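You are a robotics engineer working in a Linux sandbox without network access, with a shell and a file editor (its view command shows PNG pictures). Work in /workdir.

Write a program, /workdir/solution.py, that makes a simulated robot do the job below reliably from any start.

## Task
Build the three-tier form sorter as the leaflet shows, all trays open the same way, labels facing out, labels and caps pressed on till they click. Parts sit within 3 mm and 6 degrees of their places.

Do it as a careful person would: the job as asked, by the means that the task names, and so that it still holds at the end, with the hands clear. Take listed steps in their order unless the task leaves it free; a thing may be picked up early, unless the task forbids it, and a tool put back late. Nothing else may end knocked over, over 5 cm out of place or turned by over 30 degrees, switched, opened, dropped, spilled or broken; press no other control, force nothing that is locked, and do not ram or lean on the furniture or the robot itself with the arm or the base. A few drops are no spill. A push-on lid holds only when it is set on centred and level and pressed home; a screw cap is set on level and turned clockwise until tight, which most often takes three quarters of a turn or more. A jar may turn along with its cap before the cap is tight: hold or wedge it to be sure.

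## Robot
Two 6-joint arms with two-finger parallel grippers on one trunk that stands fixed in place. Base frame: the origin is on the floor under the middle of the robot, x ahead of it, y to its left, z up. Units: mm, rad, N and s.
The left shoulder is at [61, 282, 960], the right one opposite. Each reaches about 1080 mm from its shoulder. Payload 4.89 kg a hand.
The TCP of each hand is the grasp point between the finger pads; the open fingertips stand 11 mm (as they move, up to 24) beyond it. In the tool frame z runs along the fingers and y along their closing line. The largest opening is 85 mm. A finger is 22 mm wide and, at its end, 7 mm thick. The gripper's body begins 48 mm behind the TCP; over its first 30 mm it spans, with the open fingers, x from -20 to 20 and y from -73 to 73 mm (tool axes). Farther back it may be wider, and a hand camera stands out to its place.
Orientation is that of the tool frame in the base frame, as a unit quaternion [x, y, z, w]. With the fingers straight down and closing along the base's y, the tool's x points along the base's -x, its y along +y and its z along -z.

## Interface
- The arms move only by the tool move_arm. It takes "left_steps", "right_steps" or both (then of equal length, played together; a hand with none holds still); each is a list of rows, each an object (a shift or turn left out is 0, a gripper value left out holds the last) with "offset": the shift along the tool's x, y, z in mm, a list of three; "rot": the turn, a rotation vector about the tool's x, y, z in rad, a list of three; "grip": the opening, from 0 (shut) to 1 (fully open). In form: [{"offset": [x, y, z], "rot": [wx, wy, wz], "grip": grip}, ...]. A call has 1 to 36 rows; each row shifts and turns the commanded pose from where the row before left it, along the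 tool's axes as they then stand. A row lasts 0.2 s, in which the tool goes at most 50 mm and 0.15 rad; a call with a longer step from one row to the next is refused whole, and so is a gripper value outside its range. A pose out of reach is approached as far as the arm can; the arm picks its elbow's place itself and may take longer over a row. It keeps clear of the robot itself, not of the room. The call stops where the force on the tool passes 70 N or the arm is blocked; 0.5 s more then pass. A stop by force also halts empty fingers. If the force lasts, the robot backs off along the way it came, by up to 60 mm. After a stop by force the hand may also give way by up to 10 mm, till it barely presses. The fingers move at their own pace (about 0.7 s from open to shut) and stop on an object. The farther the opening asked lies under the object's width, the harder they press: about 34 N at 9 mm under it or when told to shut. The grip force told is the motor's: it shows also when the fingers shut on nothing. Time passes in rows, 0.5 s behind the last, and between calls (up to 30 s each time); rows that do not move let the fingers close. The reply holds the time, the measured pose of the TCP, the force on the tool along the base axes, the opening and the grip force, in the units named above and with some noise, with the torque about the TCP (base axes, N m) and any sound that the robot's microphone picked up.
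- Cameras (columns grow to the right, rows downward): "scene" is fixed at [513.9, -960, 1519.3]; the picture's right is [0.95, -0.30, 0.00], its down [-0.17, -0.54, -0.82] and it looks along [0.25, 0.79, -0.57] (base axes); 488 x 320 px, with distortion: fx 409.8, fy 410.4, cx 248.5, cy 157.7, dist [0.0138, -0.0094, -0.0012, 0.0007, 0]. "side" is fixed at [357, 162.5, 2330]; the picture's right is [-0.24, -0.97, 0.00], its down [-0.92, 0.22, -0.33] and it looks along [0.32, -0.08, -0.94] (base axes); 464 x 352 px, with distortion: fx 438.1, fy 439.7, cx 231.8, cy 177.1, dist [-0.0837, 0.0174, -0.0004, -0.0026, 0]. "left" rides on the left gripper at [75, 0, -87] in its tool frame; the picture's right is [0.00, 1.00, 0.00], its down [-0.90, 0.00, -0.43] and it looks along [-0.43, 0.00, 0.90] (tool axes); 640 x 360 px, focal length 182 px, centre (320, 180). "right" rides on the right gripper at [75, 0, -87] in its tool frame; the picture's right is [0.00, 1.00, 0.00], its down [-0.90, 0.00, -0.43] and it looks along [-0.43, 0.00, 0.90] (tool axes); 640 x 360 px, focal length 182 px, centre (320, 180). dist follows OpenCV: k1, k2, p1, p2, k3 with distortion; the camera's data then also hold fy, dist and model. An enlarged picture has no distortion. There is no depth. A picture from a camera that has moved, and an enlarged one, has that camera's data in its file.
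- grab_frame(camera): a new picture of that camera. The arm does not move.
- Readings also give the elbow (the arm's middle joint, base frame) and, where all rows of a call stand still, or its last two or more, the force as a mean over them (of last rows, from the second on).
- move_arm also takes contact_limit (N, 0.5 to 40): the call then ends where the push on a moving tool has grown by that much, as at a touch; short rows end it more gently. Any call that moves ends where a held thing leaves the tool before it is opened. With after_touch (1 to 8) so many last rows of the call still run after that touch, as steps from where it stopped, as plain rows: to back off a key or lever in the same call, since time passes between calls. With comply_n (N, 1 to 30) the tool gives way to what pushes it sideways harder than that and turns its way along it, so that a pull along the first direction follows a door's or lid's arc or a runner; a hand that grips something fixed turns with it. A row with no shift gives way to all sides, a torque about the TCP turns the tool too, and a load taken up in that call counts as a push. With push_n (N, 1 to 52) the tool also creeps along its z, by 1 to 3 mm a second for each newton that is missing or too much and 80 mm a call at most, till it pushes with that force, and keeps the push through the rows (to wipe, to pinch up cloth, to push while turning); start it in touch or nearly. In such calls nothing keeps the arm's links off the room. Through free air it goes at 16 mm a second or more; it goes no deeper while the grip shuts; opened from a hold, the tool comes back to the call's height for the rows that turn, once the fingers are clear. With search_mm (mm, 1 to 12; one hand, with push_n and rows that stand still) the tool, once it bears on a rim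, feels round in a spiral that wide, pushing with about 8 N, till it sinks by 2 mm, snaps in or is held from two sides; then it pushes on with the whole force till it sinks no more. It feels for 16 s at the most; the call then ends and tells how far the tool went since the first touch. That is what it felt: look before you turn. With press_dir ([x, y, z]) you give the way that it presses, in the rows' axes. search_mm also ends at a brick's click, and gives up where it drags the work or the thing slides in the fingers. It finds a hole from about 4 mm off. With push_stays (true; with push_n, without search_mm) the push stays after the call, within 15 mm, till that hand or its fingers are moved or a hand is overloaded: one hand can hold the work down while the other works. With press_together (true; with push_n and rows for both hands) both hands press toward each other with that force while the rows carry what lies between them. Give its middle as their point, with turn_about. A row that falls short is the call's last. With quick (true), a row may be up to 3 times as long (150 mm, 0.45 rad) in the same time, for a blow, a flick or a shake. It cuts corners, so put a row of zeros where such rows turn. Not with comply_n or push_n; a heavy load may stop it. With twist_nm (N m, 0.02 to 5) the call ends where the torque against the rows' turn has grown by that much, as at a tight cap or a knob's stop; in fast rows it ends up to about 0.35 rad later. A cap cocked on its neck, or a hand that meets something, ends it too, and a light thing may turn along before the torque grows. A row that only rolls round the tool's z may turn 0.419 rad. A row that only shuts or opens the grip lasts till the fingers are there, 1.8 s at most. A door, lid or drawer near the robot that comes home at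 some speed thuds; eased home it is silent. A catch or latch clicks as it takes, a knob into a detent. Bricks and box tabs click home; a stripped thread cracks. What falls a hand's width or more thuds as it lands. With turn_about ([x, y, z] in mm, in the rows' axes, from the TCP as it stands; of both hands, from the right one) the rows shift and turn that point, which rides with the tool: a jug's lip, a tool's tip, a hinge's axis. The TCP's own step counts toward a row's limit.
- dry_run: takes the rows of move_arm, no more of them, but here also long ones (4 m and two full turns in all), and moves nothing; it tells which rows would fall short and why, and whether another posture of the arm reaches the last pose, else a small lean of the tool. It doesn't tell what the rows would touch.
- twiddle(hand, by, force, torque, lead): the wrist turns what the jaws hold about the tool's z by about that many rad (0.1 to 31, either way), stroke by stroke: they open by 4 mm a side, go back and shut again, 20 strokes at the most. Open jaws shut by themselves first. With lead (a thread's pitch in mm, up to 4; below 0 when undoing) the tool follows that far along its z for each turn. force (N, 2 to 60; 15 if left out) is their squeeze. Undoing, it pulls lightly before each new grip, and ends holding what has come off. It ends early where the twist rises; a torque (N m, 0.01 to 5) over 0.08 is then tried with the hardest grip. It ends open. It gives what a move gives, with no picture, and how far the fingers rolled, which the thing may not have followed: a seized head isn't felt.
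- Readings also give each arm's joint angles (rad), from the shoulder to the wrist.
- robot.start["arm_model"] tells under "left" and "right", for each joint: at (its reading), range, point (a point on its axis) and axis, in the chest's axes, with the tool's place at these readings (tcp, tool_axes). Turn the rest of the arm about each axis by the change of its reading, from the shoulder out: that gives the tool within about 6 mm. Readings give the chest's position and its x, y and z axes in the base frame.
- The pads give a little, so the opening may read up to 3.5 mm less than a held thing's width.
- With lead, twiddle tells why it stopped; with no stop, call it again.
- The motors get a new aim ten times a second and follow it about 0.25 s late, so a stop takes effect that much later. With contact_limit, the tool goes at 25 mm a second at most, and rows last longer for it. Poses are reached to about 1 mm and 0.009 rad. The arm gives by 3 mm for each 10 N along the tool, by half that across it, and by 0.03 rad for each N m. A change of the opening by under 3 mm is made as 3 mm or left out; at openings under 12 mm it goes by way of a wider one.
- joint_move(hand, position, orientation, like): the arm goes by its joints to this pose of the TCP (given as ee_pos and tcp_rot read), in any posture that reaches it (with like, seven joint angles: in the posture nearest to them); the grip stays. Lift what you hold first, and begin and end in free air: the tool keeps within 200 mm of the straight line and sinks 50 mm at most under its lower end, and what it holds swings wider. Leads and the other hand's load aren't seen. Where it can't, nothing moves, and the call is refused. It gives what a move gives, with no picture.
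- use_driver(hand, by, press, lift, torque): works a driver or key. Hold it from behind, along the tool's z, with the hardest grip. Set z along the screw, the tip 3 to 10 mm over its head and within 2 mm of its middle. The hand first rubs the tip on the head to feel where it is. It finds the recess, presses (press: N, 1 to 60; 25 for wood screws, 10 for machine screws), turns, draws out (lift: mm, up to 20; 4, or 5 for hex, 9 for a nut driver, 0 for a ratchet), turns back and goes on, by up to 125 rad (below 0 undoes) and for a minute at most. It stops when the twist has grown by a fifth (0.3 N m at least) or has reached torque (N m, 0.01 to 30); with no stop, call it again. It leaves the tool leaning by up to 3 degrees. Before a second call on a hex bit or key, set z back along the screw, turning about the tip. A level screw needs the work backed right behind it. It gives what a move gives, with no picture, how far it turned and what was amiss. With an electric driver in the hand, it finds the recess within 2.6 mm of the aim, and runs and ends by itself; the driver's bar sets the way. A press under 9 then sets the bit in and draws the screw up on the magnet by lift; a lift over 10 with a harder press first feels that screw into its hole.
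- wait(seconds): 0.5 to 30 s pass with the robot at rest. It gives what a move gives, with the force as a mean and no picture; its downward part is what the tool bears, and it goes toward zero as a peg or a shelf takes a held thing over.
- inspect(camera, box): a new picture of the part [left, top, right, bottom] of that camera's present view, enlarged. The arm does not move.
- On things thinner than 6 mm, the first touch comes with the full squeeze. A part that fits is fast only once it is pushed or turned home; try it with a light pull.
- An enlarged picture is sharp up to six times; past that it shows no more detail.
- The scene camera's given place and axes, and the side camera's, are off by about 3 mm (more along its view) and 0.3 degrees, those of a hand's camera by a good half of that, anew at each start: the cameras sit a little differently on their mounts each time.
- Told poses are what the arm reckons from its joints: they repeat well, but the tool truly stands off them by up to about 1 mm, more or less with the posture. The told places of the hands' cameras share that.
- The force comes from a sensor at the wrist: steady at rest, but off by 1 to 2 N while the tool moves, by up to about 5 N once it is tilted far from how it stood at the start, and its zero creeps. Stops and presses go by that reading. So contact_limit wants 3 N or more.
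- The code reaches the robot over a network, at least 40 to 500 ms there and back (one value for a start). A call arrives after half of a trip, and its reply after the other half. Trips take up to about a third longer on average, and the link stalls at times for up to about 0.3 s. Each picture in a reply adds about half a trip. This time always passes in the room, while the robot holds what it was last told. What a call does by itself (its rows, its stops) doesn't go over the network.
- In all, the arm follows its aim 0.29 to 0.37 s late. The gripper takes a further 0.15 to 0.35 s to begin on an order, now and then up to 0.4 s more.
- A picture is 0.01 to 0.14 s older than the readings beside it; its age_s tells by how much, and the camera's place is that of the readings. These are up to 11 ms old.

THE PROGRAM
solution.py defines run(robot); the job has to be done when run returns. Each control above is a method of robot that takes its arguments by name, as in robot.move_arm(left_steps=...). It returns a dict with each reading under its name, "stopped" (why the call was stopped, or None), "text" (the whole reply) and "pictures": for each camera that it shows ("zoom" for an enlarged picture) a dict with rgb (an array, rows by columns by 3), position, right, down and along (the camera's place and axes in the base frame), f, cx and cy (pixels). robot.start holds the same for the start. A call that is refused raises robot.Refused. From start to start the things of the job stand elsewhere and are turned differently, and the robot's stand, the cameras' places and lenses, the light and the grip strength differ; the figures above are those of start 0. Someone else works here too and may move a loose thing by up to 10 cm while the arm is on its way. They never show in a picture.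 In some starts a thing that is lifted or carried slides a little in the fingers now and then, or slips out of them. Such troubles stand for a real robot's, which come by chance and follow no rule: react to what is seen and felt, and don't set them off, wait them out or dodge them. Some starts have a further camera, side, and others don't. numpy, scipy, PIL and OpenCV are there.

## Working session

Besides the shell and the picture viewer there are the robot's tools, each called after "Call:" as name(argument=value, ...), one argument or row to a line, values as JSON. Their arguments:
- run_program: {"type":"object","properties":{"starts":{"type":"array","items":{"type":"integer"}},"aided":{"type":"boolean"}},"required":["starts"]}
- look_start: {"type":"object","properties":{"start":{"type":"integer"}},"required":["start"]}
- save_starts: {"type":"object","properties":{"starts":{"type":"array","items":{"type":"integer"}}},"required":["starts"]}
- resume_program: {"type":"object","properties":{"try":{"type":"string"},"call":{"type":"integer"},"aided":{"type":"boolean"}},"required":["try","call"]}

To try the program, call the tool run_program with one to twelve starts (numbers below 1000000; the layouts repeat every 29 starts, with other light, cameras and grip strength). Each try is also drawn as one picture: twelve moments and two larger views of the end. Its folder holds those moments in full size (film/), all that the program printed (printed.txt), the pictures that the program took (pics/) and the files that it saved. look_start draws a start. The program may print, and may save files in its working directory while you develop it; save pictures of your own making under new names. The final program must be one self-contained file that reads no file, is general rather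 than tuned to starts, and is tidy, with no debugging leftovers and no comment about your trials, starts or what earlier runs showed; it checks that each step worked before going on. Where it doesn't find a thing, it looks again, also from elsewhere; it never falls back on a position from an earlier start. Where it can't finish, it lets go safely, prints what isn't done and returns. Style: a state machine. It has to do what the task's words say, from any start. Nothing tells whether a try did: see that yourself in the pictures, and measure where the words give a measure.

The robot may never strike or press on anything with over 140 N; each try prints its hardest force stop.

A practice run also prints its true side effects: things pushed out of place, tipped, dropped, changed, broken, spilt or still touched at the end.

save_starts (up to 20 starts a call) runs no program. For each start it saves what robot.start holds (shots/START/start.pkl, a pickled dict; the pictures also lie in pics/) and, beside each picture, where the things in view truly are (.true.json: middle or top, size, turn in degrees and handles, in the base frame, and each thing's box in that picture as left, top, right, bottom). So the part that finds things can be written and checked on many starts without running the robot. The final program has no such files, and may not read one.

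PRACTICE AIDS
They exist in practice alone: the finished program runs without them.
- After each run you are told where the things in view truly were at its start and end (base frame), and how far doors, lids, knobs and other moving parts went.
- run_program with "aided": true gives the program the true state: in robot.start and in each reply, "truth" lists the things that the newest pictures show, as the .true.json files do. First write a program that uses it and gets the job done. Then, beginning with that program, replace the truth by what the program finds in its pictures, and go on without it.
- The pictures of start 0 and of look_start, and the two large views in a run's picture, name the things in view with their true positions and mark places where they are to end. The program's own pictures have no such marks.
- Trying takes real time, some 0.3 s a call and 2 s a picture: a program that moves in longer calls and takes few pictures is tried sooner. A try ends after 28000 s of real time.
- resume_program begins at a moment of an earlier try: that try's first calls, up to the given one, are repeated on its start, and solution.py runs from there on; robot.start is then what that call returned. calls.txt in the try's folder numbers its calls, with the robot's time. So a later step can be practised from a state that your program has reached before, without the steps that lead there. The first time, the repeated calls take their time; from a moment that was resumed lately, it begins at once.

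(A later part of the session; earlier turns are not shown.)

```bash
cd /workdir && cat dev/k_work.py dev/z_dev.py
```

```text
# ------------------------------------------------------- the state machine

HOVER = 45.0
MOST_SETBACKS, MOST_MOVES, MOST_LOOKS, MOST_SEARCHES = 12, 14, 30, 3
NUDGES = [(0, 0, 0), (0, 0, 0), (1.3, 0, 0), (-1.3, 0, 0), (0, 1.5, 0), (0, -1.5, 0)]
CLICK_FORCES, SEATING_FORCES = (18, 30, 42, 52, 52), (15,)


class Builder:
    """Works through the leaflet. Each state is a method that returns the next state."""

    def __init__(self, robot):
        self.robot = robot
        self.bench = Bench()
        self.arms = [Arm(robot, hand) for hand in HANDS]
        self.planner = Planner(self.bench, self.arms)
        self.eyes = Eyes(self.bench, self.arms, self.planner)
        self.todo = list(self.bench.steps)
        self.count = collections.Counter()
        self.part = self.move = self.origin = self.place = None
        self.felt_home = False

    def run(self, state):
        while state is not None:
            checkpoint(self, state)
            try:
                state = state()
            except (Setback, self.robot.Refused) as setback:
                print(f"Setback: {setback}")
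                note("SETBACK", setback)
                self.count["setbacks"] += 1
                state = self.recover if self.count["setbacks"] <= MOST_SETBACKS else self.give_up

    def survey(self):
        self.eyes.survey(self.count["setbacks"])
        self.bench.trays[0].seat = np.eye(4)
        self.count.clear()
        return self.choose

    def choose(self):
        """Picks the part for the next step, a stray one first, and what is to be done with it."""
        if not self.todo:
            return self.finish
        if self.count["moves"] > MOST_MOVES or self.count["looks"] > MOST_LOOKS:
            return self.give_up
        bench, step = self.bench, self.todo[0]
        goal = bench.goal(step)
        loose = sorted((part for part in step.choices if part.seat is None), key=lambda part: not part.stray)
        known = [part for part in loose if part.pose is not None]
        for part in loose:
            part.homes["seat"] = goal
            if part.pose is None and (not known or (part.stray and not self.count["searches"])):
                self.part = part
                return self.search if self.count["searches"] < MOST_SEARCHES else self.give_up
        aside = goal[:3, 3] + 4 * (goal[1, 3] - bench.trays[0].pose[1, 3]) * Y
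        for self.part in sorted(known, key=lambda part: (not part.stray, np.linalg.norm(part.pose[:3, 3] - aside))):
            state = self.next_for(self.part, goal)
            if state is not None:
                return state
        for part in known:
            part.sure = False
        raise Setback(f"no way is found to take the {step.name}")

    def next_for(self, part, goal):
        """The state that brings this part nearer to its goal, or None."""
        planner = self.planner
        if not part.sure:
            return self.examine
        if not part.doubtful and self.in_seat(part, goal):
            self.felt_home = False
            return self.press
        move = None if part.doubtful else planner.plan(part, goal) or planner.plan(part, goal, 4.0)
        if move is None or move.risk > 4:
            for other in self.bench.things():
                if not other.sure and gap_between(other.pose, part.pose)[0] < 50 + other.shape.size:
                    self.part = other
                    return self.examine
            if move is None or not part.laid_out:
                rough = planner.fishing(part)
                if move is None or (rough is not None and rough.risk < move.risk - 2.5):
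                    move = rough
        if move is None or (move.risk > 7.5 and self.count["moves"] > 2):
            if self.count["drags"] < 4 and planner.dragging(part) is not None:
                return self.drag
        if move is None:
            return None
        note("move", self.todo[0].name, move.arm.hand, move.risk, move.width, move.final, move.pick, move.place)
        self.move, self.count["tries"] = move, 0
        self.count["moves"] += 1
        return self.fetch

    def in_seat(self, part, goal):
        """Whether the part is in its seat, or on its way down into it."""
        offsets = part.offsets(goal)
        return (np.abs(offsets[:, :2]).max() < 4.5
                and -4.5 < offsets[:, 2].min() and offsets[:, 2].max() < max(part.kind.entry - 2, 7))

    def search(self):
        self.eyes.search(self.part, self.count["searches"])
        if not self.part.sure:
            self.part.stray = self.part in self.bench.trays
            self.count["searches"] += 1
        return self.choose

    def examine(self):
        self.count["looks"] += 1
        self.eyes.examine(self.part)
        return self.choose

    def drag(self):
        """Draws a part that no hold can reach a little way out of its corner."""
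        part = self.part
        arm, tool, way = self.planner.dragging(part)
        self.count["drags"] += 1
        note("drag", arm.hand, tool, way)
        if self.touch(arm, tool, 7):
            arm.push(5, 10, 24 * way)
        part.sure = False
        arm.rise(HOVER)
        return self.choose

    def fetch(self):
        """Looks at the part once more from right over it, grips it and lifts it."""
        part, move, arm = self.part, self.move, self.move.arm
        rough = move.place is None
        spare = self.planner.spare(move.pick, move.width, self.bench.obstacles(part), 24)
        opening = min(move.width + max(spare, move.spare), 85)
        part.last_seen = part.pose[:3, 3]
        self.eyes.park(self.planner.other(arm))
        self.eyes.bring(arm, raised(move.pick, HOVER), opening)
        views = [self.eyes.close_view(arm, part)]
        spin = 0.0 if part.shape.round and abs(part.pose[2, 2]) > 0.99 else min(3 / part.shape.size, 0.1)
        found = self.eyes.refit(part, views, (3, 3, 0.4, 0.005, 0.005, spin), 0.45)
        if found is None and not (part.doubtful and self.eyes.painted(part, part.pose, views) > 0.7):
            part.sure = False
            raise Setback(f"the {part.name} is not where it was")
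        found = part.pose if found is None else found
        pick, part.pose, self.origin = found @ inverse(part.pose) @ move.pick, found, found
        arm.go(raised(pick, 22))
        met = arm.feel(pick, 8) and gap_between(arm.pose, pick)[0] > 1.5
        miss = inverse(pick) @ arm.pose
        if not met:
            arm.grip(0)
        note("gripped", met, miss[:3, 3], rotvec(miss[:3, :3]), arm.opening, arm.force)
        if met or arm.opening < 1.5 or abs(arm.opening + 0.5 - move.width) > (7 if rough else 2.4):
            self.planner.misses.append(move.pick)
            part.sure = False
            arm.grip(opening)
            arm.go(raised(pick, HOVER))
            raise Setback(f"the {part.name} was not gripped as meant")
        arm.take(part, move.hold @ frame(miss[:3, 3] * (1, 0, 1), turn(Y * rotvec(miss[:3, :3]))))
        part.stray, part.clicked = True, False
        arm.rise(HOVER)
        if rough:
            return self.hand_over if part is self.bench.divider else self.lay_out
        return self.carry

    def hand_over(self):
        """Passes the part to the other hand, which takes it as its seat needs."""
        part, giver = self.part, self.move.arm
        pose, move = self.planner.meeting(giver, self.bench.goal(self.todo[0]))
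        taker = move.arm
        self.eyes.bring(giver, pose)
        self.eyes.bring(taker, move.pick @ frame(-90 * Z), move.width + move.spare)
        self.eyes.in_hand(giver, [self.eyes.close_view(giver, part)])
        pick = part.pose @ move.hold
        taker.go(pick @ frame(-30 * Z))
        met = taker.feel(pick, 6)
        if not met:
            taker.grip(0)
        note("taken", met, taker.opening, taker.force, giver.force)
        if met or abs(taker.opening - move.width) > 2:
            taker.grip(move.width + move.spare)
            taker.go(pick @ frame(-90 * Z))
            raise Setback(f"the {part.name} was not taken over")
        taker.take(part, move.hold)
        giver.load, self.move = None, move
        giver.grip(giver.opening + 12)
        giver.go(giver.pose @ frame(-90 * Z))
        return self.carry

    def carry(self):
        """Brings the part high over its place and looks how it sits in the fingers."""
        part, move, arm = self.part, self.move, self.move.arm
        self.eyes.park(self.planner.other(arm))
        self.place = self.planner.placing(arm, [self.bench.goal(self.todo[0]) if move.final else move.place])
        if self.place is None:
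            return self.lay_out
        self.eyes.bring(arm, shifted(self.place, Z * min(part.kind.entry + 40, HEADROOM)) @ arm.hold)
        self.eyes.in_hand(arm, [self.eyes.close_view(arm, part, 22)])
        if self.planner.gaps(arm, (self.place @ arm.hold)[None], hand_balls(round(arm.opening)))[0] < -2.5:
            return self.lay_out
        return self.line_up if move.final else self.set_down

    def line_up(self):
        """Finds the seat with the camera that sees the part. A tray hides it, so it is held aside."""
        part, arm, support = self.part, self.move.arm, self.todo[0].support
        tray = part in self.bench.trays
        aside = unit((part.pose - arm.pose)[:3, 3] @ part.pose[:3, 1] * part.pose[:3, 1]) * 70 + 24 * Z
        over = shifted(self.place, Z * (part.kind.entry + 12) + aside * tray)
        arm.go(over @ arm.hold)
        found = self.eyes.line_up(arm, support, self.count["tries"] > 0)
        self.place = found @ inverse(support.pose) @ self.place
        self.bench.move_tower(found)
        for height in (36, 14) if tray else ():
            arm.go(shifted(self.place, Z * (part.kind.entry + height)) @ arm.hold)
        return self.insert

    def insert(self):
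        """Lowers the part into its seat and lets go. Where it bears on the rim, it is lifted again."""
        part, arm, entry = self.part, self.move.arm, self.part.kind.entry
        nudge = self.place[:3, :3] @ NUDGES[self.count["tries"] % len(NUDGES)]
        tool = shifted(self.place, nudge) @ arm.hold

        def height():
            return arm.pose[2, 3] - tool[2, 3]

        arm.clicked = False
        touched = arm.feel(shifted(tool, Z * (entry + 3)), 6)
        note("over", arm.pose[:3, 3] - tool[:3, 3], rotvec(arm.pose[:3, :3] @ tool[:3, :3].T), arm.force)
        touched = touched or arm.feel(shifted(tool, -8 * Z), 5)
        note("down", touched, arm.pose[:3, 3] - tool[:3, 3], rotvec(arm.pose[:3, :3] @ tool[:3, :3].T), arm.force)
        if touched and part.shape.round and entry - 4.5 < height() < entry + 2:
            arm.push(10, 3, search_mm=3)
            note("searched", arm.pose[:3, 3] - tool[:3, 3], arm.force)
        if not arm.clicked and not (touched and height() < entry - 2.5):
            arm.rise(entry + 25 - height())
            raise Setback(f"the {part.name} does not go in")
        part.clicked, self.felt_home = arm.clicked, abs(height()) < 2.5
        self.let_go(arm)
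        part.pose = self.place
        return self.check

    def lay_out(self):
        """Takes the load to where it can be let go: into the open, or a large part back where it came from."""
        part, arm = self.part, self.move.arm
        self.place = None
        if part.shape.size > 50:
            self.place = self.planner.placing(arm, [part.homes.get("rack", self.origin)])
        if self.place is None:
            self.place = self.planner.laying(arm)
        if self.place is None:
            raise Setback(f"no room is found for the {part.name}")
        self.move = self.move._replace(place=None, final=False)
        self.eyes.bring(arm, shifted(self.place, Z * HOVER) @ arm.hold)
        return self.set_down

    def set_down(self):
        """Lowers the part till it bears, and lets go."""
        part, arm = self.part, self.move.arm
        tool, rough = self.place @ arm.hold, self.move.place is None
        touched = not rough and arm.feel(shifted(tool, 4 * Z), 6)
        touched = touched or arm.feel(shifted(tool, -12 * Z), 4)
        note("laid", touched, arm.pose[:3, 3] - tool[:3, 3], rotvec(arm.pose[:3, :3] @ tool[:3, :3].T), arm.force)
        exact = not rough and gap_between(arm.pose, tool)[0] < 3
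        self.let_go(arm)
        part.laid_out, part.last_seen = True, part.pose[:3, 3]
        if exact:
            part.pose = self.place
        part.sure = exact and not part.shape.round
        return self.choose

    def let_go(self, arm):
        part, arm.load = arm.load, None
        arm.grip(arm.opening + self.planner.spare(arm.pose, arm.opening, self.bench.obstacles(part), 16))
        arm.go(raised(arm.pose, HOVER))

    def check(self):
        """Looks whether the part sits in its seat."""
        part, goal = self.part, self.bench.goal(self.todo[0])
        arm = min(self.arms, key=lambda each: gap_between(each.pose, goal)[0])
        found = self.eyes.refit(part, [self.eyes.close_view(arm, part)], (1.5, 1.5, 2.5, 0.03, 0.03, 0.02))
        part.pose = part.pose if found is None else found
        if not part.clicked and (found is None or not self.in_seat(part, goal)):
            part.sure = False
            raise Setback(f"the {part.name} is not seen in its seat")
        if part in self.bench.labels + self.bench.caps:
            return self.tick if part.clicked else self.press
        return self.tick if self.felt_home and part.offsets(goal)[:, 2].max() < 4.5 else self.press

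    def touch(self, arm, tool, deeper):
        """Lowers the shut fingertips to a pose and a little deeper; tells whether they met something."""
        self.eyes.park(self.planner.other(arm))
        self.eyes.bring(arm, shifted(tool, 30 * Z), 0)
        arm.grip(0)
        arm.clicked = False
        return arm.feel(shifted(tool, -deeper * Z), 4)

    def press(self):
        """Presses the part home with the shut fingertips: a label or a cap ever harder, till it clicks."""
        part, goal = self.part, self.bench.goal(self.todo[0])
        clicks = part in self.bench.labels + self.bench.caps
        self.count["moves"] += 1
        if self.count["moves"] > MOST_MOVES + 3:
            return self.give_up
        corners = [(x, y, 0) for x, y in HOLES] if part in self.bench.trays else [(0, 0, 0)]
        corner = max(corners, key=lambda each: apply(part.pose, each)[2])
        top = apply(goal, corner) + Z * part.shape.most[2]
        found = self.planner.pressing(top, self.bench.obstacles(part))
        if found is None:
            raise Setback(f"no way is found to press the {part.name}")
        arm, tool = found
        touched = self.touch(arm, tool, 5)
        note("touch", arm.hand, touched, arm.pose[:3, 3] - tool[:3, 3], arm.force)
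        for force in CLICK_FORCES if clicks else SEATING_FORCES:
            if touched and not arm.clicked and not part.clicked:
                stopped = arm.push(force, 5)
                note("pushed", force, arm.pose[:3, 3] - tool[:3, 3], arm.force, arm.clicked, stopped)
        self.felt_home = touched and arm.pose[2, 3] - tool[2, 3] < 2.5
        arm.go(shifted(tool, HOVER * Z))
        part.clicked |= arm.clicked
        if not clicks:
            part.pose = goal
            return self.check
        if not part.clicked:
            part.sure = False
            raise Setback(f"the {part.name} does not click")
        return self.tick

    def tick(self):
        step = self.todo.pop(0)
        self.part.pose, self.part.seat = self.bench.goal(step), step.seat
        self.count.clear()
        self.eyes.duds = []
        print(f"Done: {step.name}")
        return self.choose

    def recover(self):
        """Takes stock after a setback and goes on from how things stand."""
        if self.bench.trays[0].seat is None:
            return self.survey
        for arm in self.arms:
            if arm.load is not None:
                arm.grip(0)
                if arm.opening < 1.5:
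                    part, arm.load = arm.load, None
                    print(f"The {part.name} has slipped out of the {arm.hand} hand")
                    part.last_seen, part.laid_out, self.count["searches"] = part.pose[:3, 3], False, 0
                    part.lose()
                    arm.rise(80)
            if np.linalg.norm(arm.force) > 12:
                arm.rise(30)
        self.count["tries"] += 1
        if self.move is None or self.move.arm.load is None:
            self.eyes.review(self.count["setbacks"] - 1)
            return self.choose
        if self.count["tries"] == 2:
            self.eyes.review(self.count["setbacks"] - 1)
        if self.move.place is None:
            return self.hand_over if self.part is self.bench.divider and self.count["tries"] < 3 else self.lay_out
        return self.carry if self.count["tries"] < len(NUDGES) else self.lay_out

    def finish(self):
        for arm in self.arms:
            self.eyes.park(arm)
        print("The sorter is built.")

    def give_up(self):
        """Puts down what is held, takes the hands away and tells what is left to do."""
        regardless = contextlib.suppress(Setback, self.robot.Refused)
        for arm in self.arms:
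            with regardless:
                if arm.load is not None:
                    self.lay_out()
                    self.set_down()
            with regardless:
                if arm.load is not None:
                    arm.feel(shifted(arm.pose, (TABLE_HEIGHT - arm.pose[2, 3]) * Z), 4)
                    self.let_go(arm)
        for arm in self.arms:
            with regardless:
                self.eyes.park(arm)
        print("Not done:", ", ".join(step.name for step in self.todo) or "the hands are not clear")


# ---- development only
import pickle, os, json, time
np.set_printoptions(precision=2, suppress=True, linewidth=200)
DEV = dict(calls=0, kept=0, clock=0.0)
def _fmt(x):
    if isinstance(x, np.ndarray):
        if x.shape == (4, 4): return f"<{x[0,3]:.1f} {x[1,3]:.1f} {x[2,3]:.1f} x{x[:3,0].round(2)} z{x[:3,2].round(2)}>"
        return str(x.round(3 if np.abs(x).max() < .2 else 1).tolist()).replace(',', '')
    if isinstance(x, (float, np.floating)): return f"{x:.2f}"
    return str(x)
def note(*a):
    open('log.txt', 'a').write(f"{DEV['calls']:4d} " + ' '.join(map(_fmt, a)) + '\n')
def _slim(v):
    return dict(jpg=cv2.imencode('.png', np.clip(np.exp(v.tone) - 14, 0, 255).round().astype(np.uint8))[1] if not hasattr(v, 'raw') else cv2.imencode('.png', v.raw)[1], f=v.f, cx=v.cx + .5, cy=v.cy + .5, camera=v.camera, blockers=[_body(b) for b in v.blockers])
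def _body(b): return (dict(b[0].__dict__), b[1])
def keep(tag, **kw):
    kw['views'] = [_slim(v) for v in kw['views']]; kw['bodies'] = [_body(b) for b in kw['bodies']]
    pickle.dump(kw, open(f"k{DEV['calls']:04d}_{tag}.pkl", 'wb'))
_vi = View.__init__
def _vinit(s, picture, *a):
    s.raw = np.ascontiguousarray(np.asarray(picture['rgb'])[..., :3]).round().clip(0, 255).astype(np.uint8); _vi(s, picture, *a)
View.__init__ = _vinit
class Counted:
    def __init__(s, r): s._r = r; s.start = r.start; s.Refused = r.Refused
    def __getattr__(s, n):
        f = getattr(s._r, n)
        def g(**kw):
            DEV['calls'] += 1
            r = f(**kw); DEV['clock'] = r.get('clock', DEV['clock']); DEV['last'] = r
            extra = {k: v for k, v in r.items() if v and k not in ('text', 'pictures', 'truth', 'clock') and not k.startswith(('left', 'right', 'chest', 'stopped in', 'stops so'))}
            if 'changed by as much' in str(extra.get('stopped')): del extra['stopped']
            if extra and n == 'move_arm': note('   reply', extra)
            return r
        return g
def _dump(o, b):
    if isinstance(o, Part): return ('P', b.bench.parts.index(o))
    if isinstance(o, Arm): return ('A', b.arms.index(o))
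    if isinstance(o, Step): return ('S', o.name)
    if isinstance(o, Shape): return ('H', dict(o.__dict__))
    if isinstance(o, Move): return ('M', [_dump(x, b) for x in o])
    if type(o) is list: return ('L', [_dump(x, b) for x in o])
    if type(o) is tuple: return ('T', [_dump(x, b) for x in o])
    return ('V', o)
def _load(t, b):
    k, o = t
    if k == 'H': s = Shape.__new__(Shape); s.__dict__.update(o); return s
    if k in 'LTM': o = [_load(x, b) for x in o]
    return dict(P=lambda: b.bench.parts[o], A=lambda: b.arms[o], S=lambda: next(s for s in b.bench.steps if s.name == o), M=lambda: Move(*o), T=lambda: tuple(o)).get(k, lambda: o)()
SKIP = ('bench', 'arms', 'planner', 'eyes', 'robot', 'kinematics', 'kind', 'shape', 'steps', 'parts')
def _objs(b): return [b, b.bench, b.eyes, *b.arms, *b.bench.parts]
def checkpoint(b, state):
    note('==', state.__name__, f"t={DEV['clock']:.0f} cpu={time.process_time():.0f}")
    pickle.dump(dict(state=state.__name__, start={k: v for k, v in b.arms[0].robot.start.items() if k != 'pictures'} | {'pictures': {k: dict(p, rgb=np.zeros(p['rgb'].shape[:2] + (0,))) for k, p in b.arms[0].robot.start['pictures'].items()}},
                     objs=[{k: _dump(v, b) for k, v in o.__dict__.items() if k not in SKIP} for o in _objs(b)]), open(f"c{DEV['calls']:04d}.pkl", 'wb'))
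    if DEV.get('until') and DEV['until'](b, state): raise SystemExit
def restore(robot, path):
    c = pickle.load(open(path, 'rb')); robot.start = c['start']; b = Builder(robot)
    for o, d in zip(_objs(b), c['objs']): o.__dict__.update({k: _load(v, b) for k, v in d.items()})
    return b, getattr(b, c['state'])
def inject(b, chances, seed=0):
    """Test hook: the program's own hand lets go in mid-carry."""
    rng = np.random.default_rng(seed + int(abs(b.arms[0].pose[0, 3]) * 10)); travel = Arm.travel; left = dict(chances)
    def t(s, legs, opening=None):
        k = s.load.name.split()[-1] if s.load is not None else None
        rows = s._rows(legs, True)
        if k in left and len(rows) > 7 and left[k][1] > 0 and rng.random() < left[k][0]:
            left[k] = (left[k][0], left[k][1] - 1); n = rng.integers(0, len(rows)); rows[n]['grip'] = min((s.opening + (30 if k == 'tray' else 14)) / 85, 1)
            s._run(rows[:n + 3]); s.robot.wait(seconds=1); note('INJECTED', s.load.name, s.load.pose[:3, 3])
            if k == 'tray': part, s.load = s.load, None; s.rise(50); s.load, s.hold = part, inverse(part.pose) @ s.pose
            raise Setback('injected drop')
        return travel(s, legs, opening)
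    Arm.travel = t
def run(robot):
    robot = Counted(robot)
    if RESUME:
        DEV['calls'] = int(RESUME[-8:-4]); b, state = restore(robot, RESUME)
    else:
        b = Builder(robot); state = b.survey
    try:
        if 'experiment' in globals(): state = experiment(b, state)
        b.run(state)
    except SystemExit: pass
```

```bash
cd /workdir && cat dev/f_find.py
```

```text
# ---------------------------------------------------- finding things in views

LEAFLET = np.array([(0, -213, 0), (0, 213, 0), (0, 213, 303), (0, -213, 303)], float)
LEAFLET_LEAN = 0.52


def level_grid(origin, xs, ys, z):
    x, y = np.meshgrid(xs, ys, indexing="ij")
    return apply(origin, np.stack([x, y, np.full(x.shape, float(z))], -1))


def find_table(views, level):
    """The frame at the table's front left corner, x toward the back."""
    grid = level_grid(np.eye(4), np.arange(300, 1300, 4), np.arange(-1000, 1100, 4), level)
    wood = sum(view.shows("wood", grid) for view in views) > 0
    labels, _ = ndimage.label(ndimage.binary_opening(wood, iterations=2))
    top = labels == np.bincount(labels[labels > 0], minlength=1).argmax()
    if not 20000 < top.sum() < 90000:
        raise Setback("the table's top is not seen")
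    rim = grid[top & ~ndimage.binary_erosion(top)]

    def straightest(direction, sign):
        along = sign * rim @ direction
        counts, bins = np.histogram(along, np.arange(along.max() - 150, along.max() + 4, 2))
        counts = np.convolve(counts, np.ones(3), "same")
        return counts.max(), sign * (bins[counts.argmax()] + 1)

    yaw = max(np.arange(-0.35, 0.35, 0.003), key=lambda a: straightest(turn(Z * a)[:, 0], -1)[0])
    R = turn(Z * yaw)
    return frame(R @ (straightest(R[:, 0], -1)[1], straightest(R[:, 1], 1)[1], level), R)


def paper_edge(views, table, depths, length):
    """The frame on the table where wood gives way to paper along a line of this length."""
    xs, ys = np.arange(depths[0] - 90, depths[1] + 90, 3.0), np.arange(-1190, -10, 3.0)
    grid = level_grid(table, xs, ys, 0)
    paper = np.ones(grid.shape[:2], np.float32)
    for view in views:
        tone = view.read(view.tone, view.project(grid))
        pale = np.clip(1 - (tone[..., 0] - tone[..., 2]) / view.warmth, 0, 0.7)
        paper = np.where(view.sees(grid.reshape(-1, 3)).reshape(paper.shape), np.minimum(paper, pale), paper)
    rise = np.maximum(np.roll(paper, -3, 0) - np.roll(paper, 3, 0), 0) * (np.roll(paper, -3, 0) < 1)
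    best = (0.0,)
    for yaw in np.arange(-0.3, 0.3, 0.015):
        along = np.arange(-length / 2, length / 2, 9.0)
        line = np.rint(np.outer(along, (-math.sin(yaw), math.cos(yaw))) / 3).astype(int)
        worth = sum(np.roll(rise, -step, (0, 1)) for step in line)[30:-30]
        i, j = np.unravel_index(worth.argmax(), worth.shape)
        best = max(best, (worth[i, j], xs[i + 30], ys[j], yaw))
    return table @ flat_frame(best[1], best[2], 0, best[3])


def find_backdrop(views, table, depth):
    """The wall, the leaflet that leans behind this depth, and the boxes behind it, as bodies."""
    foot = paper_edge(views, table, (depth, depth + 150), np.ptp(LEAFLET[:, 1]))
    leaflet = fit(Shape(paths=[LEAFLET], pitch=8), foot @ frame(R=turn(Y * LEAFLET_LEAN)), views,
                  (5, 22, 0, 0, 0, 0.02), axes=foot[:3, :3]).pose
    behind = (inverse(table) @ foot)[0, 3] + 60
    boxes = (inverse(table) @ paper_edge(views, table, (behind, behind + 160), 300))[0, 3]
    return [(Shape([[(-900, 900), (0, 100), (-700, 1500)]], pitch=5000), table),
            (Shape([np.column_stack([LEAFLET[0] - 4, LEAFLET[2] + (150, 4, 8)])], pitch=1000), leaflet),
            (Shape([[(boxes - 12, 800), (-1200, 0), (0, 260)]], pitch=5000), table)]


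def tray_facing(pose, views, bodies):
    """The tray's pose with the high wall at the back, or None if its ends aren't told apart."""
    def edged(view, x, z):
        rim = Shape(paths=[[(x, side * 20, z), (x, side * 66, z)] for side in (-1, 1)])
        strength = edge_table(rim, pose, [view], bodies, pose[:3, 3], 3.0, 4)[1].max(1)
        return np.mean(strength ** 2 / (strength ** 2 + EDGE ** 2)) if len(strength) > 15 else np.nan

    higher = np.nansum([sign * (edged(view, sign * 115.5, TRAY_HEIGHT) - edged(view, sign * 115.5, LIP_HEIGHT))
                        for view in views for sign in (-1, 1)])
    note("facing", higher)
    return pose @ flat_frame(0, 0, 0, np.pi * (higher < 0)) if abs(higher) > 0.4 else None


def find_tray(part, views, level):
    """A level tray whose floor lies at this height, either way round."""
    grid = level_grid(np.eye(4), np.arange(400, 1300, 3), np.arange(-900, 900, 3), level + 22)
    best = Fit(None, 0.0, 0)
    for view in views:
        labels, count = ndimage.label(ndimage.binary_opening(view.shows(part.colour, grid), iterations=3))
        for label in range(1, count + 1):
            cells = grid[labels == label][:, :2].astype(np.float32)
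            if not 20000 < 9 * len(cells) < 75000:
                continue
            (x, y), (length, width), angle = cv2.minAreaRect(cells)
            guess = flat_frame(x, y, level, math.radians(angle + (90 if width > length else 0)))
            rough = fit(part.shape, guess, views, (14, 14, 1, 0, 0, 0.1))
            found = fit(part.shape, rough.pose, views, (3, 3, 0.3, 0, 0, 0.02))
            best = max(best, found, key=lambda each: each.share)
    return best.pose if best.share > 0.35 else None


def find_rack(views, table, middle, side):
    """The packing board on one side of the base tray, by the risers that stand in its rail."""
    level = table[2, 3] + RAIL_TOP + 42
    tops = np.array([view.on_level(uv, level) for view in views
                     for uv in view.blobs("pale", level, 0, 25, 260)]).reshape(-1, 3)
    across = side * (tops - middle) @ table[:3, 1]
    tops = tops[(across > 200) & (across < 560)]
    best, guess = 0.0, None
    for top, slot, yaw in itertools.product(tops, RAIL_RISERS, np.arange(-0.3, 0.3, 0.015)):
        along = turn(Z * yaw) @ table[:3, 0]
        places = top + np.outer(np.array(RAIL_RISERS) - slot, along)
        near = np.exp(-((places[:, None] - tops) ** 2).sum(2) / 50).sum(1)
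        if np.sqrt(near).sum() > best:
            best = np.sqrt(near).sum()
            guess = flat_frame(*(top - slot * along)[:2], table[2, 3], yaw + yaw_of(table))
    return guess if best > 2.6 else None


def grain(size):
    """How much coarser than for a small part the search for a thing of this size may be."""
    return max(1.0, size / 36)


class Silhouette:
    """The patch of a colour near a point as one view has it, on a plane of small cells."""

    effort = 0, 14

    def __init__(self, view, colour, point, size, bodies, convex):
        self.eye, self.depth = view.eye, np.linalg.norm(point - view.eye)
        self.axes = axes_from(point - view.eye, view.camera[:3, 1])
        self.cell, self.convex = grain(size), convex
        self.half = int(size / self.cell + 14)
        steps = self.cell * np.arange(-self.half, self.half + 1.0)
        plane = level_grid(frame(point, self.axes), steps, steps, 0)
        uv = view.project(plane)
        blocked = ~view.sees(view.on_level(uv, point[2] + 2).reshape(-1, 3), bodies).reshape(uv.shape[:2])
        mask = ndimage.binary_opening(view.shows(colour, plane) & ~blocked, iterations=1 if convex else 2)
        labels, count = ndimage.label(mask)
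        weight = np.exp(-(steps[:, None] ** 2 + steps ** 2) / size ** 2)
        self.area, self.middle = 0, point
        if count:
            mask = labels == 1 + np.argmax(ndimage.sum(weight, labels, range(1, count + 1)))
            if convex:
                hull = cv2.convexHull(np.argwhere(mask)[:, ::-1].astype(np.int32))
                mask = cv2.fillConvexPoly(np.zeros(mask.shape, np.uint8), hull, 1) > 0
            mask = ndimage.binary_fill_holes(mask)
            self.area, self.middle = mask.sum(), plane[mask].mean(0)
        around = ndimage.binary_dilation(mask, iterations=9) & ~ndimage.binary_dilation(mask, iterations=3)
        self.worth = np.zeros(mask.shape, np.float32)
        if self.area and (around & ~blocked).any():
            tone = view.read(view.tone, uv)
            tone = tone + 1.2 * (tone - tone.mean(2, keepdims=True))
            own = np.median(tone[ndimage.binary_erosion(mask, iterations=2) | (mask & (self.area < 150))], 0)
            contrast = np.median(tone[around & ~blocked], 0) - own
            worth = np.clip((0.42 - (tone - own) @ contrast / (contrast @ contrast + 1e-3)) / 0.15, -1, 1)
            worth = np.where(ndimage.binary_dilation(mask, iterations=3), worth, np.minimum(worth, 0))
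            core = ndimage.binary_erosion(ndimage.binary_dilation(mask, iterations=3), iterations=5)
            worth = np.where(mask if convex else core, 1.0, worth) * ~blocked
            self.worth[:] = worth.T / max(worth[worth > 0].sum(), 80)

    def scores(self, shape, poses):
        """How well the shape covers the patch and no more, in each of the poses."""
        corners = []
        for piece in [np.vstack(shape.pieces)] if self.convex else shape.pieces:
            v = (placed(poses, piece) - self.eye) @ self.axes
            cells = self.depth / self.cell * v[..., :2] / v[..., 2:] + self.half
            corners.append(np.rint(16 * cells).astype(np.int32))
        scores = []
        for candidate in zip(*corners):
            canvas = np.zeros_like(self.worth)
            for points in candidate:
                cv2.fillConvexPoly(canvas, cv2.convexHull(points), 1.0, cv2.LINE_4, 4)
            scores.append(np.vdot(canvas, self.worth))
        return np.array(scores)


class Edges:
    """The edges in one view that no known body accounts for, as a field of doubled directions."""

    effort = -4, 80

    def __init__(self, view, point, size, bodies):
        self.view, scale = view, view.scale(point)
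        tone = view.tone + 1.7 * (view.tone - view.tone.mean(2, keepdims=True))
        tone = cv2.GaussianBlur(tone, (0, 0), 0.3 * scale)
        down, right = np.gradient(tone, axis=(0, 1))
        field = ((down - 1j * right) ** 2).mean(2)
        field /= np.abs(field) + EDGE ** 2
        grid = np.stack(np.meshgrid(np.arange(4, view.width, 8), np.arange(4, view.height, 8)), -1)
        free = in_sight(view.eye + 150 * view.rays(grid.reshape(-1, 2)), view.eye, view.blockers)
        free = cv2.erode(free.reshape(grid.shape[:2]).astype(np.uint8), None)
        free = cv2.resize(free, (view.width, view.height))
        for shape, pose in bodies:
            lines = shape.outline(apply(inverse(pose), view.eye))
            lines = lines[view.sees(apply(pose, lines[:, 0]), [body for body in bodies if body[1] is not pose])]
            ends = view.project(apply(pose, lines[:, :1] + lines[:, 1:] * [[-4], [4]]))
            cv2.polylines(free, list(np.rint(ends).astype(np.int32)), False, 0, int(1 + 3.5 * scale))
        field = (np.dstack([field.real, field.imag]) * free[..., None]).astype(np.float32)
        self.field = cv2.GaussianBlur(field, (0, 0), 1.1 * grain(size) * scale)
        self.density = cv2.GaussianBlur(np.linalg.norm(field, axis=2) ** 2, (0, 0), 0.3 * size * scale)

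    def wealth(self, points):
        """How rich in such edges the picture is round each point."""
        uv = self.view.project(points)
        return self.view.read(self.density, uv) * self.view.inside(uv)

    def scores(self, shape, poses):
        """How well the shape's lines lie on the edges, in each of the poses."""
        scores = []
        for first in range(0, len(poses), 3000):
            points, along = shape.sketches(poses[first:first + 3000], self.view.eye)
            uv = self.view.project(points)
            way = unit(self.view.project(points + along) - uv)
            field = self.view.read(self.field, uv)
            match = field[..., 0] * (2 * way[..., 0] ** 2 - 1) + field[..., 1] * 2 * way.prod(-1)
            scores.append((match * self.view.inside(uv)).mean(1))
        return 1.6 * np.concatenate(scores)


def crossing(outlines, point):
    """Where the rays through the middles of the patches meet."""
    A, b = 0.01 * np.eye(3), 0.01 * point
    for outline in outlines:
        ray = unit(outline.middle - outline.eye)
        across = np.eye(3) - np.outer(ray, ray)
        A, b = A + across, b + across @ outline.eye
    return np.linalg.solve(A, b)


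def unlike(shape, poses, count, least):
    """The places in the list of the first poses whose turns set the shape apart by the least."""
    chosen = []
    for k, pose in enumerate(poses):
        points = (np.vstack(shape.pieces) - shape.middle) @ pose[:3, :3].T
        if all(shape.distance(points @ poses[j][:3, :3] + shape.middle).max() > least * grain(shape.size)
               for j in chosen):
            chosen.append(k)
            if len(chosen) == count:
                break
    return chosen


def likely_poses(shape, poses, play, clues, bodies, count):
    """Those of the poses that suit the clues best, each moved within the play to suit them."""
    def suiting(poses):
        return np.mean([clue.scores(shape, poses) for clue in clues], 0)

    def worth(poses):
        sunk = -clearance(placed(poses, np.vstack(shape.pieces)), 0.0, bodies, 2.0)
        return suiting(poses) - 0.02 * np.maximum(sunk - 1.5, 0)

    rng = np.random.default_rng(2)
    poses = poses[np.argsort(-suiting(poses))[:300]]
    poses = poses[np.argsort(-worth(poses))]
    poses = poses[unlike(shape, poses, 2 * count, 3.0)]
    first, trials = clues[0].effort
    for width in 0.8 ** np.arange(first, 9):
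        step = rng.normal(size=(len(poses), trials, 6)) * width * play
        step[:, 0] = 0
        tried = np.repeat(poses, trials, 0)
        tried[:, :3, 3] += step[..., :3].reshape(-1, 3)
        tried[:, :3, :3] = turn(step[..., 3:].reshape(-1, 3)) @ tried[:, :3, :3]
        poses = tried[trials * np.arange(len(poses)) + worth(tried).reshape(-1, trials).argmax(1)]
    poses = poses[np.argsort(-worth(poses))]
    return poses[unlike(shape, poses, count, 1.8)]


def lying_poses(kind, spots, step):
    """A kind's poses at rest on each of the spots, turned round in steps."""
    turned = np.array([flat_frame(0, 0, 0, yaw) @ rest for rest in kind.rests
                       for yaw in np.arange(0, kind.period, step / math.sqrt(grain(kind.shape.size)))]
                      + kind.perches)
    poses = np.tile(turned, (len(spots), 1, 1))
    poses[:, :3, 3] += np.repeat(spots, len(turned), 0)
    return poses


def play_of(shape, flat):
    """How far a guess at a lying or leaning pose may be off."""
    shift, angle = 2 * grain(shape.size), 0.12
    return np.array((shift, shift, 0.4, 0.01, 0.01, angle) if flat else (shift,) * 3 + (angle,) * 3)


def prominence(shape, poses, clues):
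    """How much better the shape suits the edges in each pose than one length before and behind it."""
    extent = shape.most - shape.least
    length = extent * (extent == extent.max())
    return np.mean([sum(weight * clue.scores(shape, poses @ frame(way * length))
                        for way, weight in ((0, 1), (-1, -0.5), (1, -0.5))) for clue in clues], 0)


def spot_by_edges(part, spots, views, bodies):
    """The likeliest poses, each with its merit, of a part that lies over any of the spots."""
    shape = part.shape
    clues = [Edges(view, spots.mean(0), shape.size, bodies) for view in views]
    if shape.size > 50:
        spots = np.vstack([spots + lift * Z for lift in (0, 12, 24, 34)])
    spots = spots[np.argsort(-sum(clue.wealth(spots + 5 * Z) for clue in clues))[:2000]]
    poses = lying_poses(part.kind, spots, 0.17)
    poses = poses[np.argsort(-sum(clue.scores(shape, poses) for clue in clues))[:8000]]
    scores, found = prominence(shape, poses, clues), []
    for _ in range(5):
        pose = poses[scores.argmax()]
        scores[np.linalg.norm(poses[:, :3, 3] - pose[:3, 3], axis=1) < 0.7 * shape.size] = -9
        pose = likely_poses(shape, pose[None], play_of(shape, False), clues, bodies, 1)[0]
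        pose, share, _ = fit(shape, pose, views, play_of(shape, False) / 2, bodies)
        found.append((share + 2 * prominence(shape, pose[None], clues)[0], pose))
    return sorted(found, key=lambda each: -each[0])


def find_shoved(shape, pose, views, bodies):
    """Where a large flat-lying body has been shoved from this pose; None if it has not been."""
    steps, spread = np.arange(-133, 134, 7), (5, 5, 0.3, 0, 0, 0.03)
    turned = np.array([pose @ flat_frame(0, 0, 0, yaw) for yaw in np.arange(-0.6, 0.61, 0.04)])
    poses = np.concatenate([frame((x, y, 0)) @ turned for x in steps for y in steps])
    clues = [Edges(view, pose[:3, 3], 100, bodies) for view in views]
    likeliest = likely_poses(shape, poses, np.array((2, 2, 0, 0, 0, 0.01)), clues, [], 4)
    found = max((fit(shape, guess, views, spread, bodies) for guess in likeliest), key=lambda each: each.share)
    unmoved = fit(shape, pose, views, np.array(spread) / 4, bodies)
    note("shoved", found.pose[:3, 3] - pose[:3, 3], found.share, unmoved.share, found.count)
    return found.pose if gap_between(found.pose, pose)[0] > 5 and found.share > unmoved.share + 0.12 else None


Guess = collections.namedtuple("Guess", "pose merit margin flat")


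def silhouettes(part, point, spots, views, bodies):
    """A part's patches of colour near the point, and the point over the spots where they cross."""
    for _ in range(2):
        patches = [Silhouette(view, part.colour, point, part.shape.size, bodies, not part.shape.round)
                   for view in views if view.sees(point[None])[0]]
        patches = [patch for patch in patches if patch.area > 80]
        point = crossing(patches, point)
        point[2] = max(point[2], spots[np.linalg.norm(spots - point, axis=1).argmin(), 2] + 3)
    return patches, point


def leaning_poses(shape, point, reach):
    """Poses of every turn at the point or, within a reach, many more round it with the top side up."""
    turns = Rotation.random(80000 if reach else 500, random_state=2).as_matrix()
    turns = turns[turns[:, 2, 2] > 0] if reach else turns
    poses = np.tile(np.eye(4), (len(turns), 1, 1))
    poses[:, :3, :3] = turns
    poses[:, :3, 3] = point - turns @ shape.middle + np.random.default_rng(2).normal(0, reach / 2, (len(turns), 3))
    return poses


def identify(part, point, spots, views, bodies, by_colour):
    """How a loose part near the point lies, over one of the spots; a Guess, or None.

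    It is told by its patch of colour or else by its edges, and a tray by both. The margin tells by
    how much the merit beats that of any quite different pose.
    """
    shape, by_edges = part.shape, not by_colour or part.shape.size > 100
    patches, point = silhouettes(part, point, spots, views, bodies) if by_colour else ([], point)
    if by_colour and len(patches) < 2:
        return None
    clues = [Edges(view, point, shape.size, bodies) for view in views if by_edges] + patches
    reach, away = min(0.55 * shape.size, 45) * by_edges, np.linalg.norm(spots[:, :2] - point[:2], axis=1)
    lying = lying_poses(part.kind, spots[away <= away.min() + 1.3 * reach], 0.15)
    searches = [(lying, True, 4), (leaning_poses(shape, point, reach), False, 6)] + [(lying, False, 3)] * by_edges
    guesses = []
    for poses, flat, count in searches:
        play = play_of(shape, flat)
        for pose in likely_poses(shape, poses, play, clues, bodies, count):
            pose, share, _ = fit(shape, fit(shape, pose, views, play, bodies).pose, views, play / 2, bodies)
            suits = np.mean([patch.scores(shape, pose[None]) for patch in patches]
                            or prominence(shape, pose[None], clues))
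            gap = abs(clearance(apply(pose, np.vstack([*shape.pieces, shape.points]))[None], 0.0, bodies, 4.0)[0])
            guesses.append(Guess(pose, share + 2 * suits + 0.08 * flat - 0.04 * max(gap - 1.5, 0), 0.0, flat))
    guesses.sort(key=lambda guess: -guess.merit)
    rivals = unlike(shape, [guess.pose for guess in guesses], 2, 4.5)[1:]
    return guesses[0]._replace(margin=guesses[0].merit - (guesses[rivals[0]].merit if rivals else 0))


def label_facing(part, pose, views, bodies):
    """The label's pose with the slot down and the window in front, or None if these aren't seen."""
    def facing(normal, points):
        for view in views:
            frontal = unit(view.eye - pose[:3, 3]) @ pose[:3, :3] @ normal
            if frontal > 0.28 and view.sees(points.reshape(-1, 3), bodies).mean() > 0.9:
                yield view, frontal

    slot = window = 0.0
    ys = np.arange(-24, 25, 3)
    for sign in (-1, 1):
        grid = level_grid(pose, np.arange(-3, 4), ys, sign * part.shape.most[2])
        for view, frontal in facing(sign * Z, grid):
            tone = view.read(view.tone, view.project(grid)).max(2)
            darker = np.median(tone[:, np.abs(ys) > 19], 1) - np.median(tone[:, np.abs(ys) < 13], 1)
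            slot += sign * frontal * np.clip(darker.max() - 0.11, -0.09, 0.3)
        pane = apply(pose, [(6 * sign, y, z) for y in range(-20, 21, 4) for z in (-4, 0, 4)])
        for view, _ in facing(sign * X, pane):
            window += sign * (0.55 - view.shows(part.colour, pane).mean())
    if abs(slot) < 0.06 or abs(window) < 0.2:
        return None
    x, z = -np.sign(window), -np.sign(slot)
    return pose @ frame(R=np.diag([x, x * z, z]))


def clearance(points, radii, bodies, enough=60.0):
    """For each set of balls (n, m, 3), the least gap to the bodies, up to `enough`."""
    gaps = np.full(points.shape[:2], enough)
    radii = np.broadcast_to(radii, gaps.shape)
    low, high = points.min((0, 1)) - radii.max() - enough, points.max((0, 1)) + radii.max() + enough
    for shape, pose in bodies:
        middle = apply(pose, shape.middle)
        extent = np.abs(pose[:3, :3]) @ (shape.most - shape.middle)
        if (middle + extent < low).any() or (middle - extent > high).any():
            continue
        near = points[..., 2] - radii < middle[2] + extent[2] + enough
        local = apply(inverse(pose), points[near])
        close = (np.abs(local - shape.middle) - (shape.most - shape.middle)).max(1) < radii[near] + enough
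        near[near] = close
        gaps[near] = np.minimum(gaps[near], shape.distance(local[close]) - radii[near])
    return gaps.min(1)


def open_spots(bodies, point, radius, pitch):
    """Points in a grid round a point, each on the topmost surface of the bodies there."""
    half = int(radius)
    heights = np.zeros((2 * half + 1, 2 * half + 1), np.float32)
    pieces = [apply(pose, piece) for shape, pose in bodies for piece in shape.pieces]
    for piece in sorted(pieces, key=lambda piece: piece[:, 2].max()):
        corners = np.rint(piece[:, :2] - point[:2] + half).astype(np.int32)
        cv2.fillConvexPoly(heights, cv2.convexHull(corners), float(piece[:, 2].max()))
    rows, columns = np.nonzero(heights)
    wanted = ((rows - half) % pitch == 0) & ((columns - half) % pitch == 0)
    return np.column_stack([columns - half + point[0], rows - half + point[1], heights[rows, columns]])[wanted]
```

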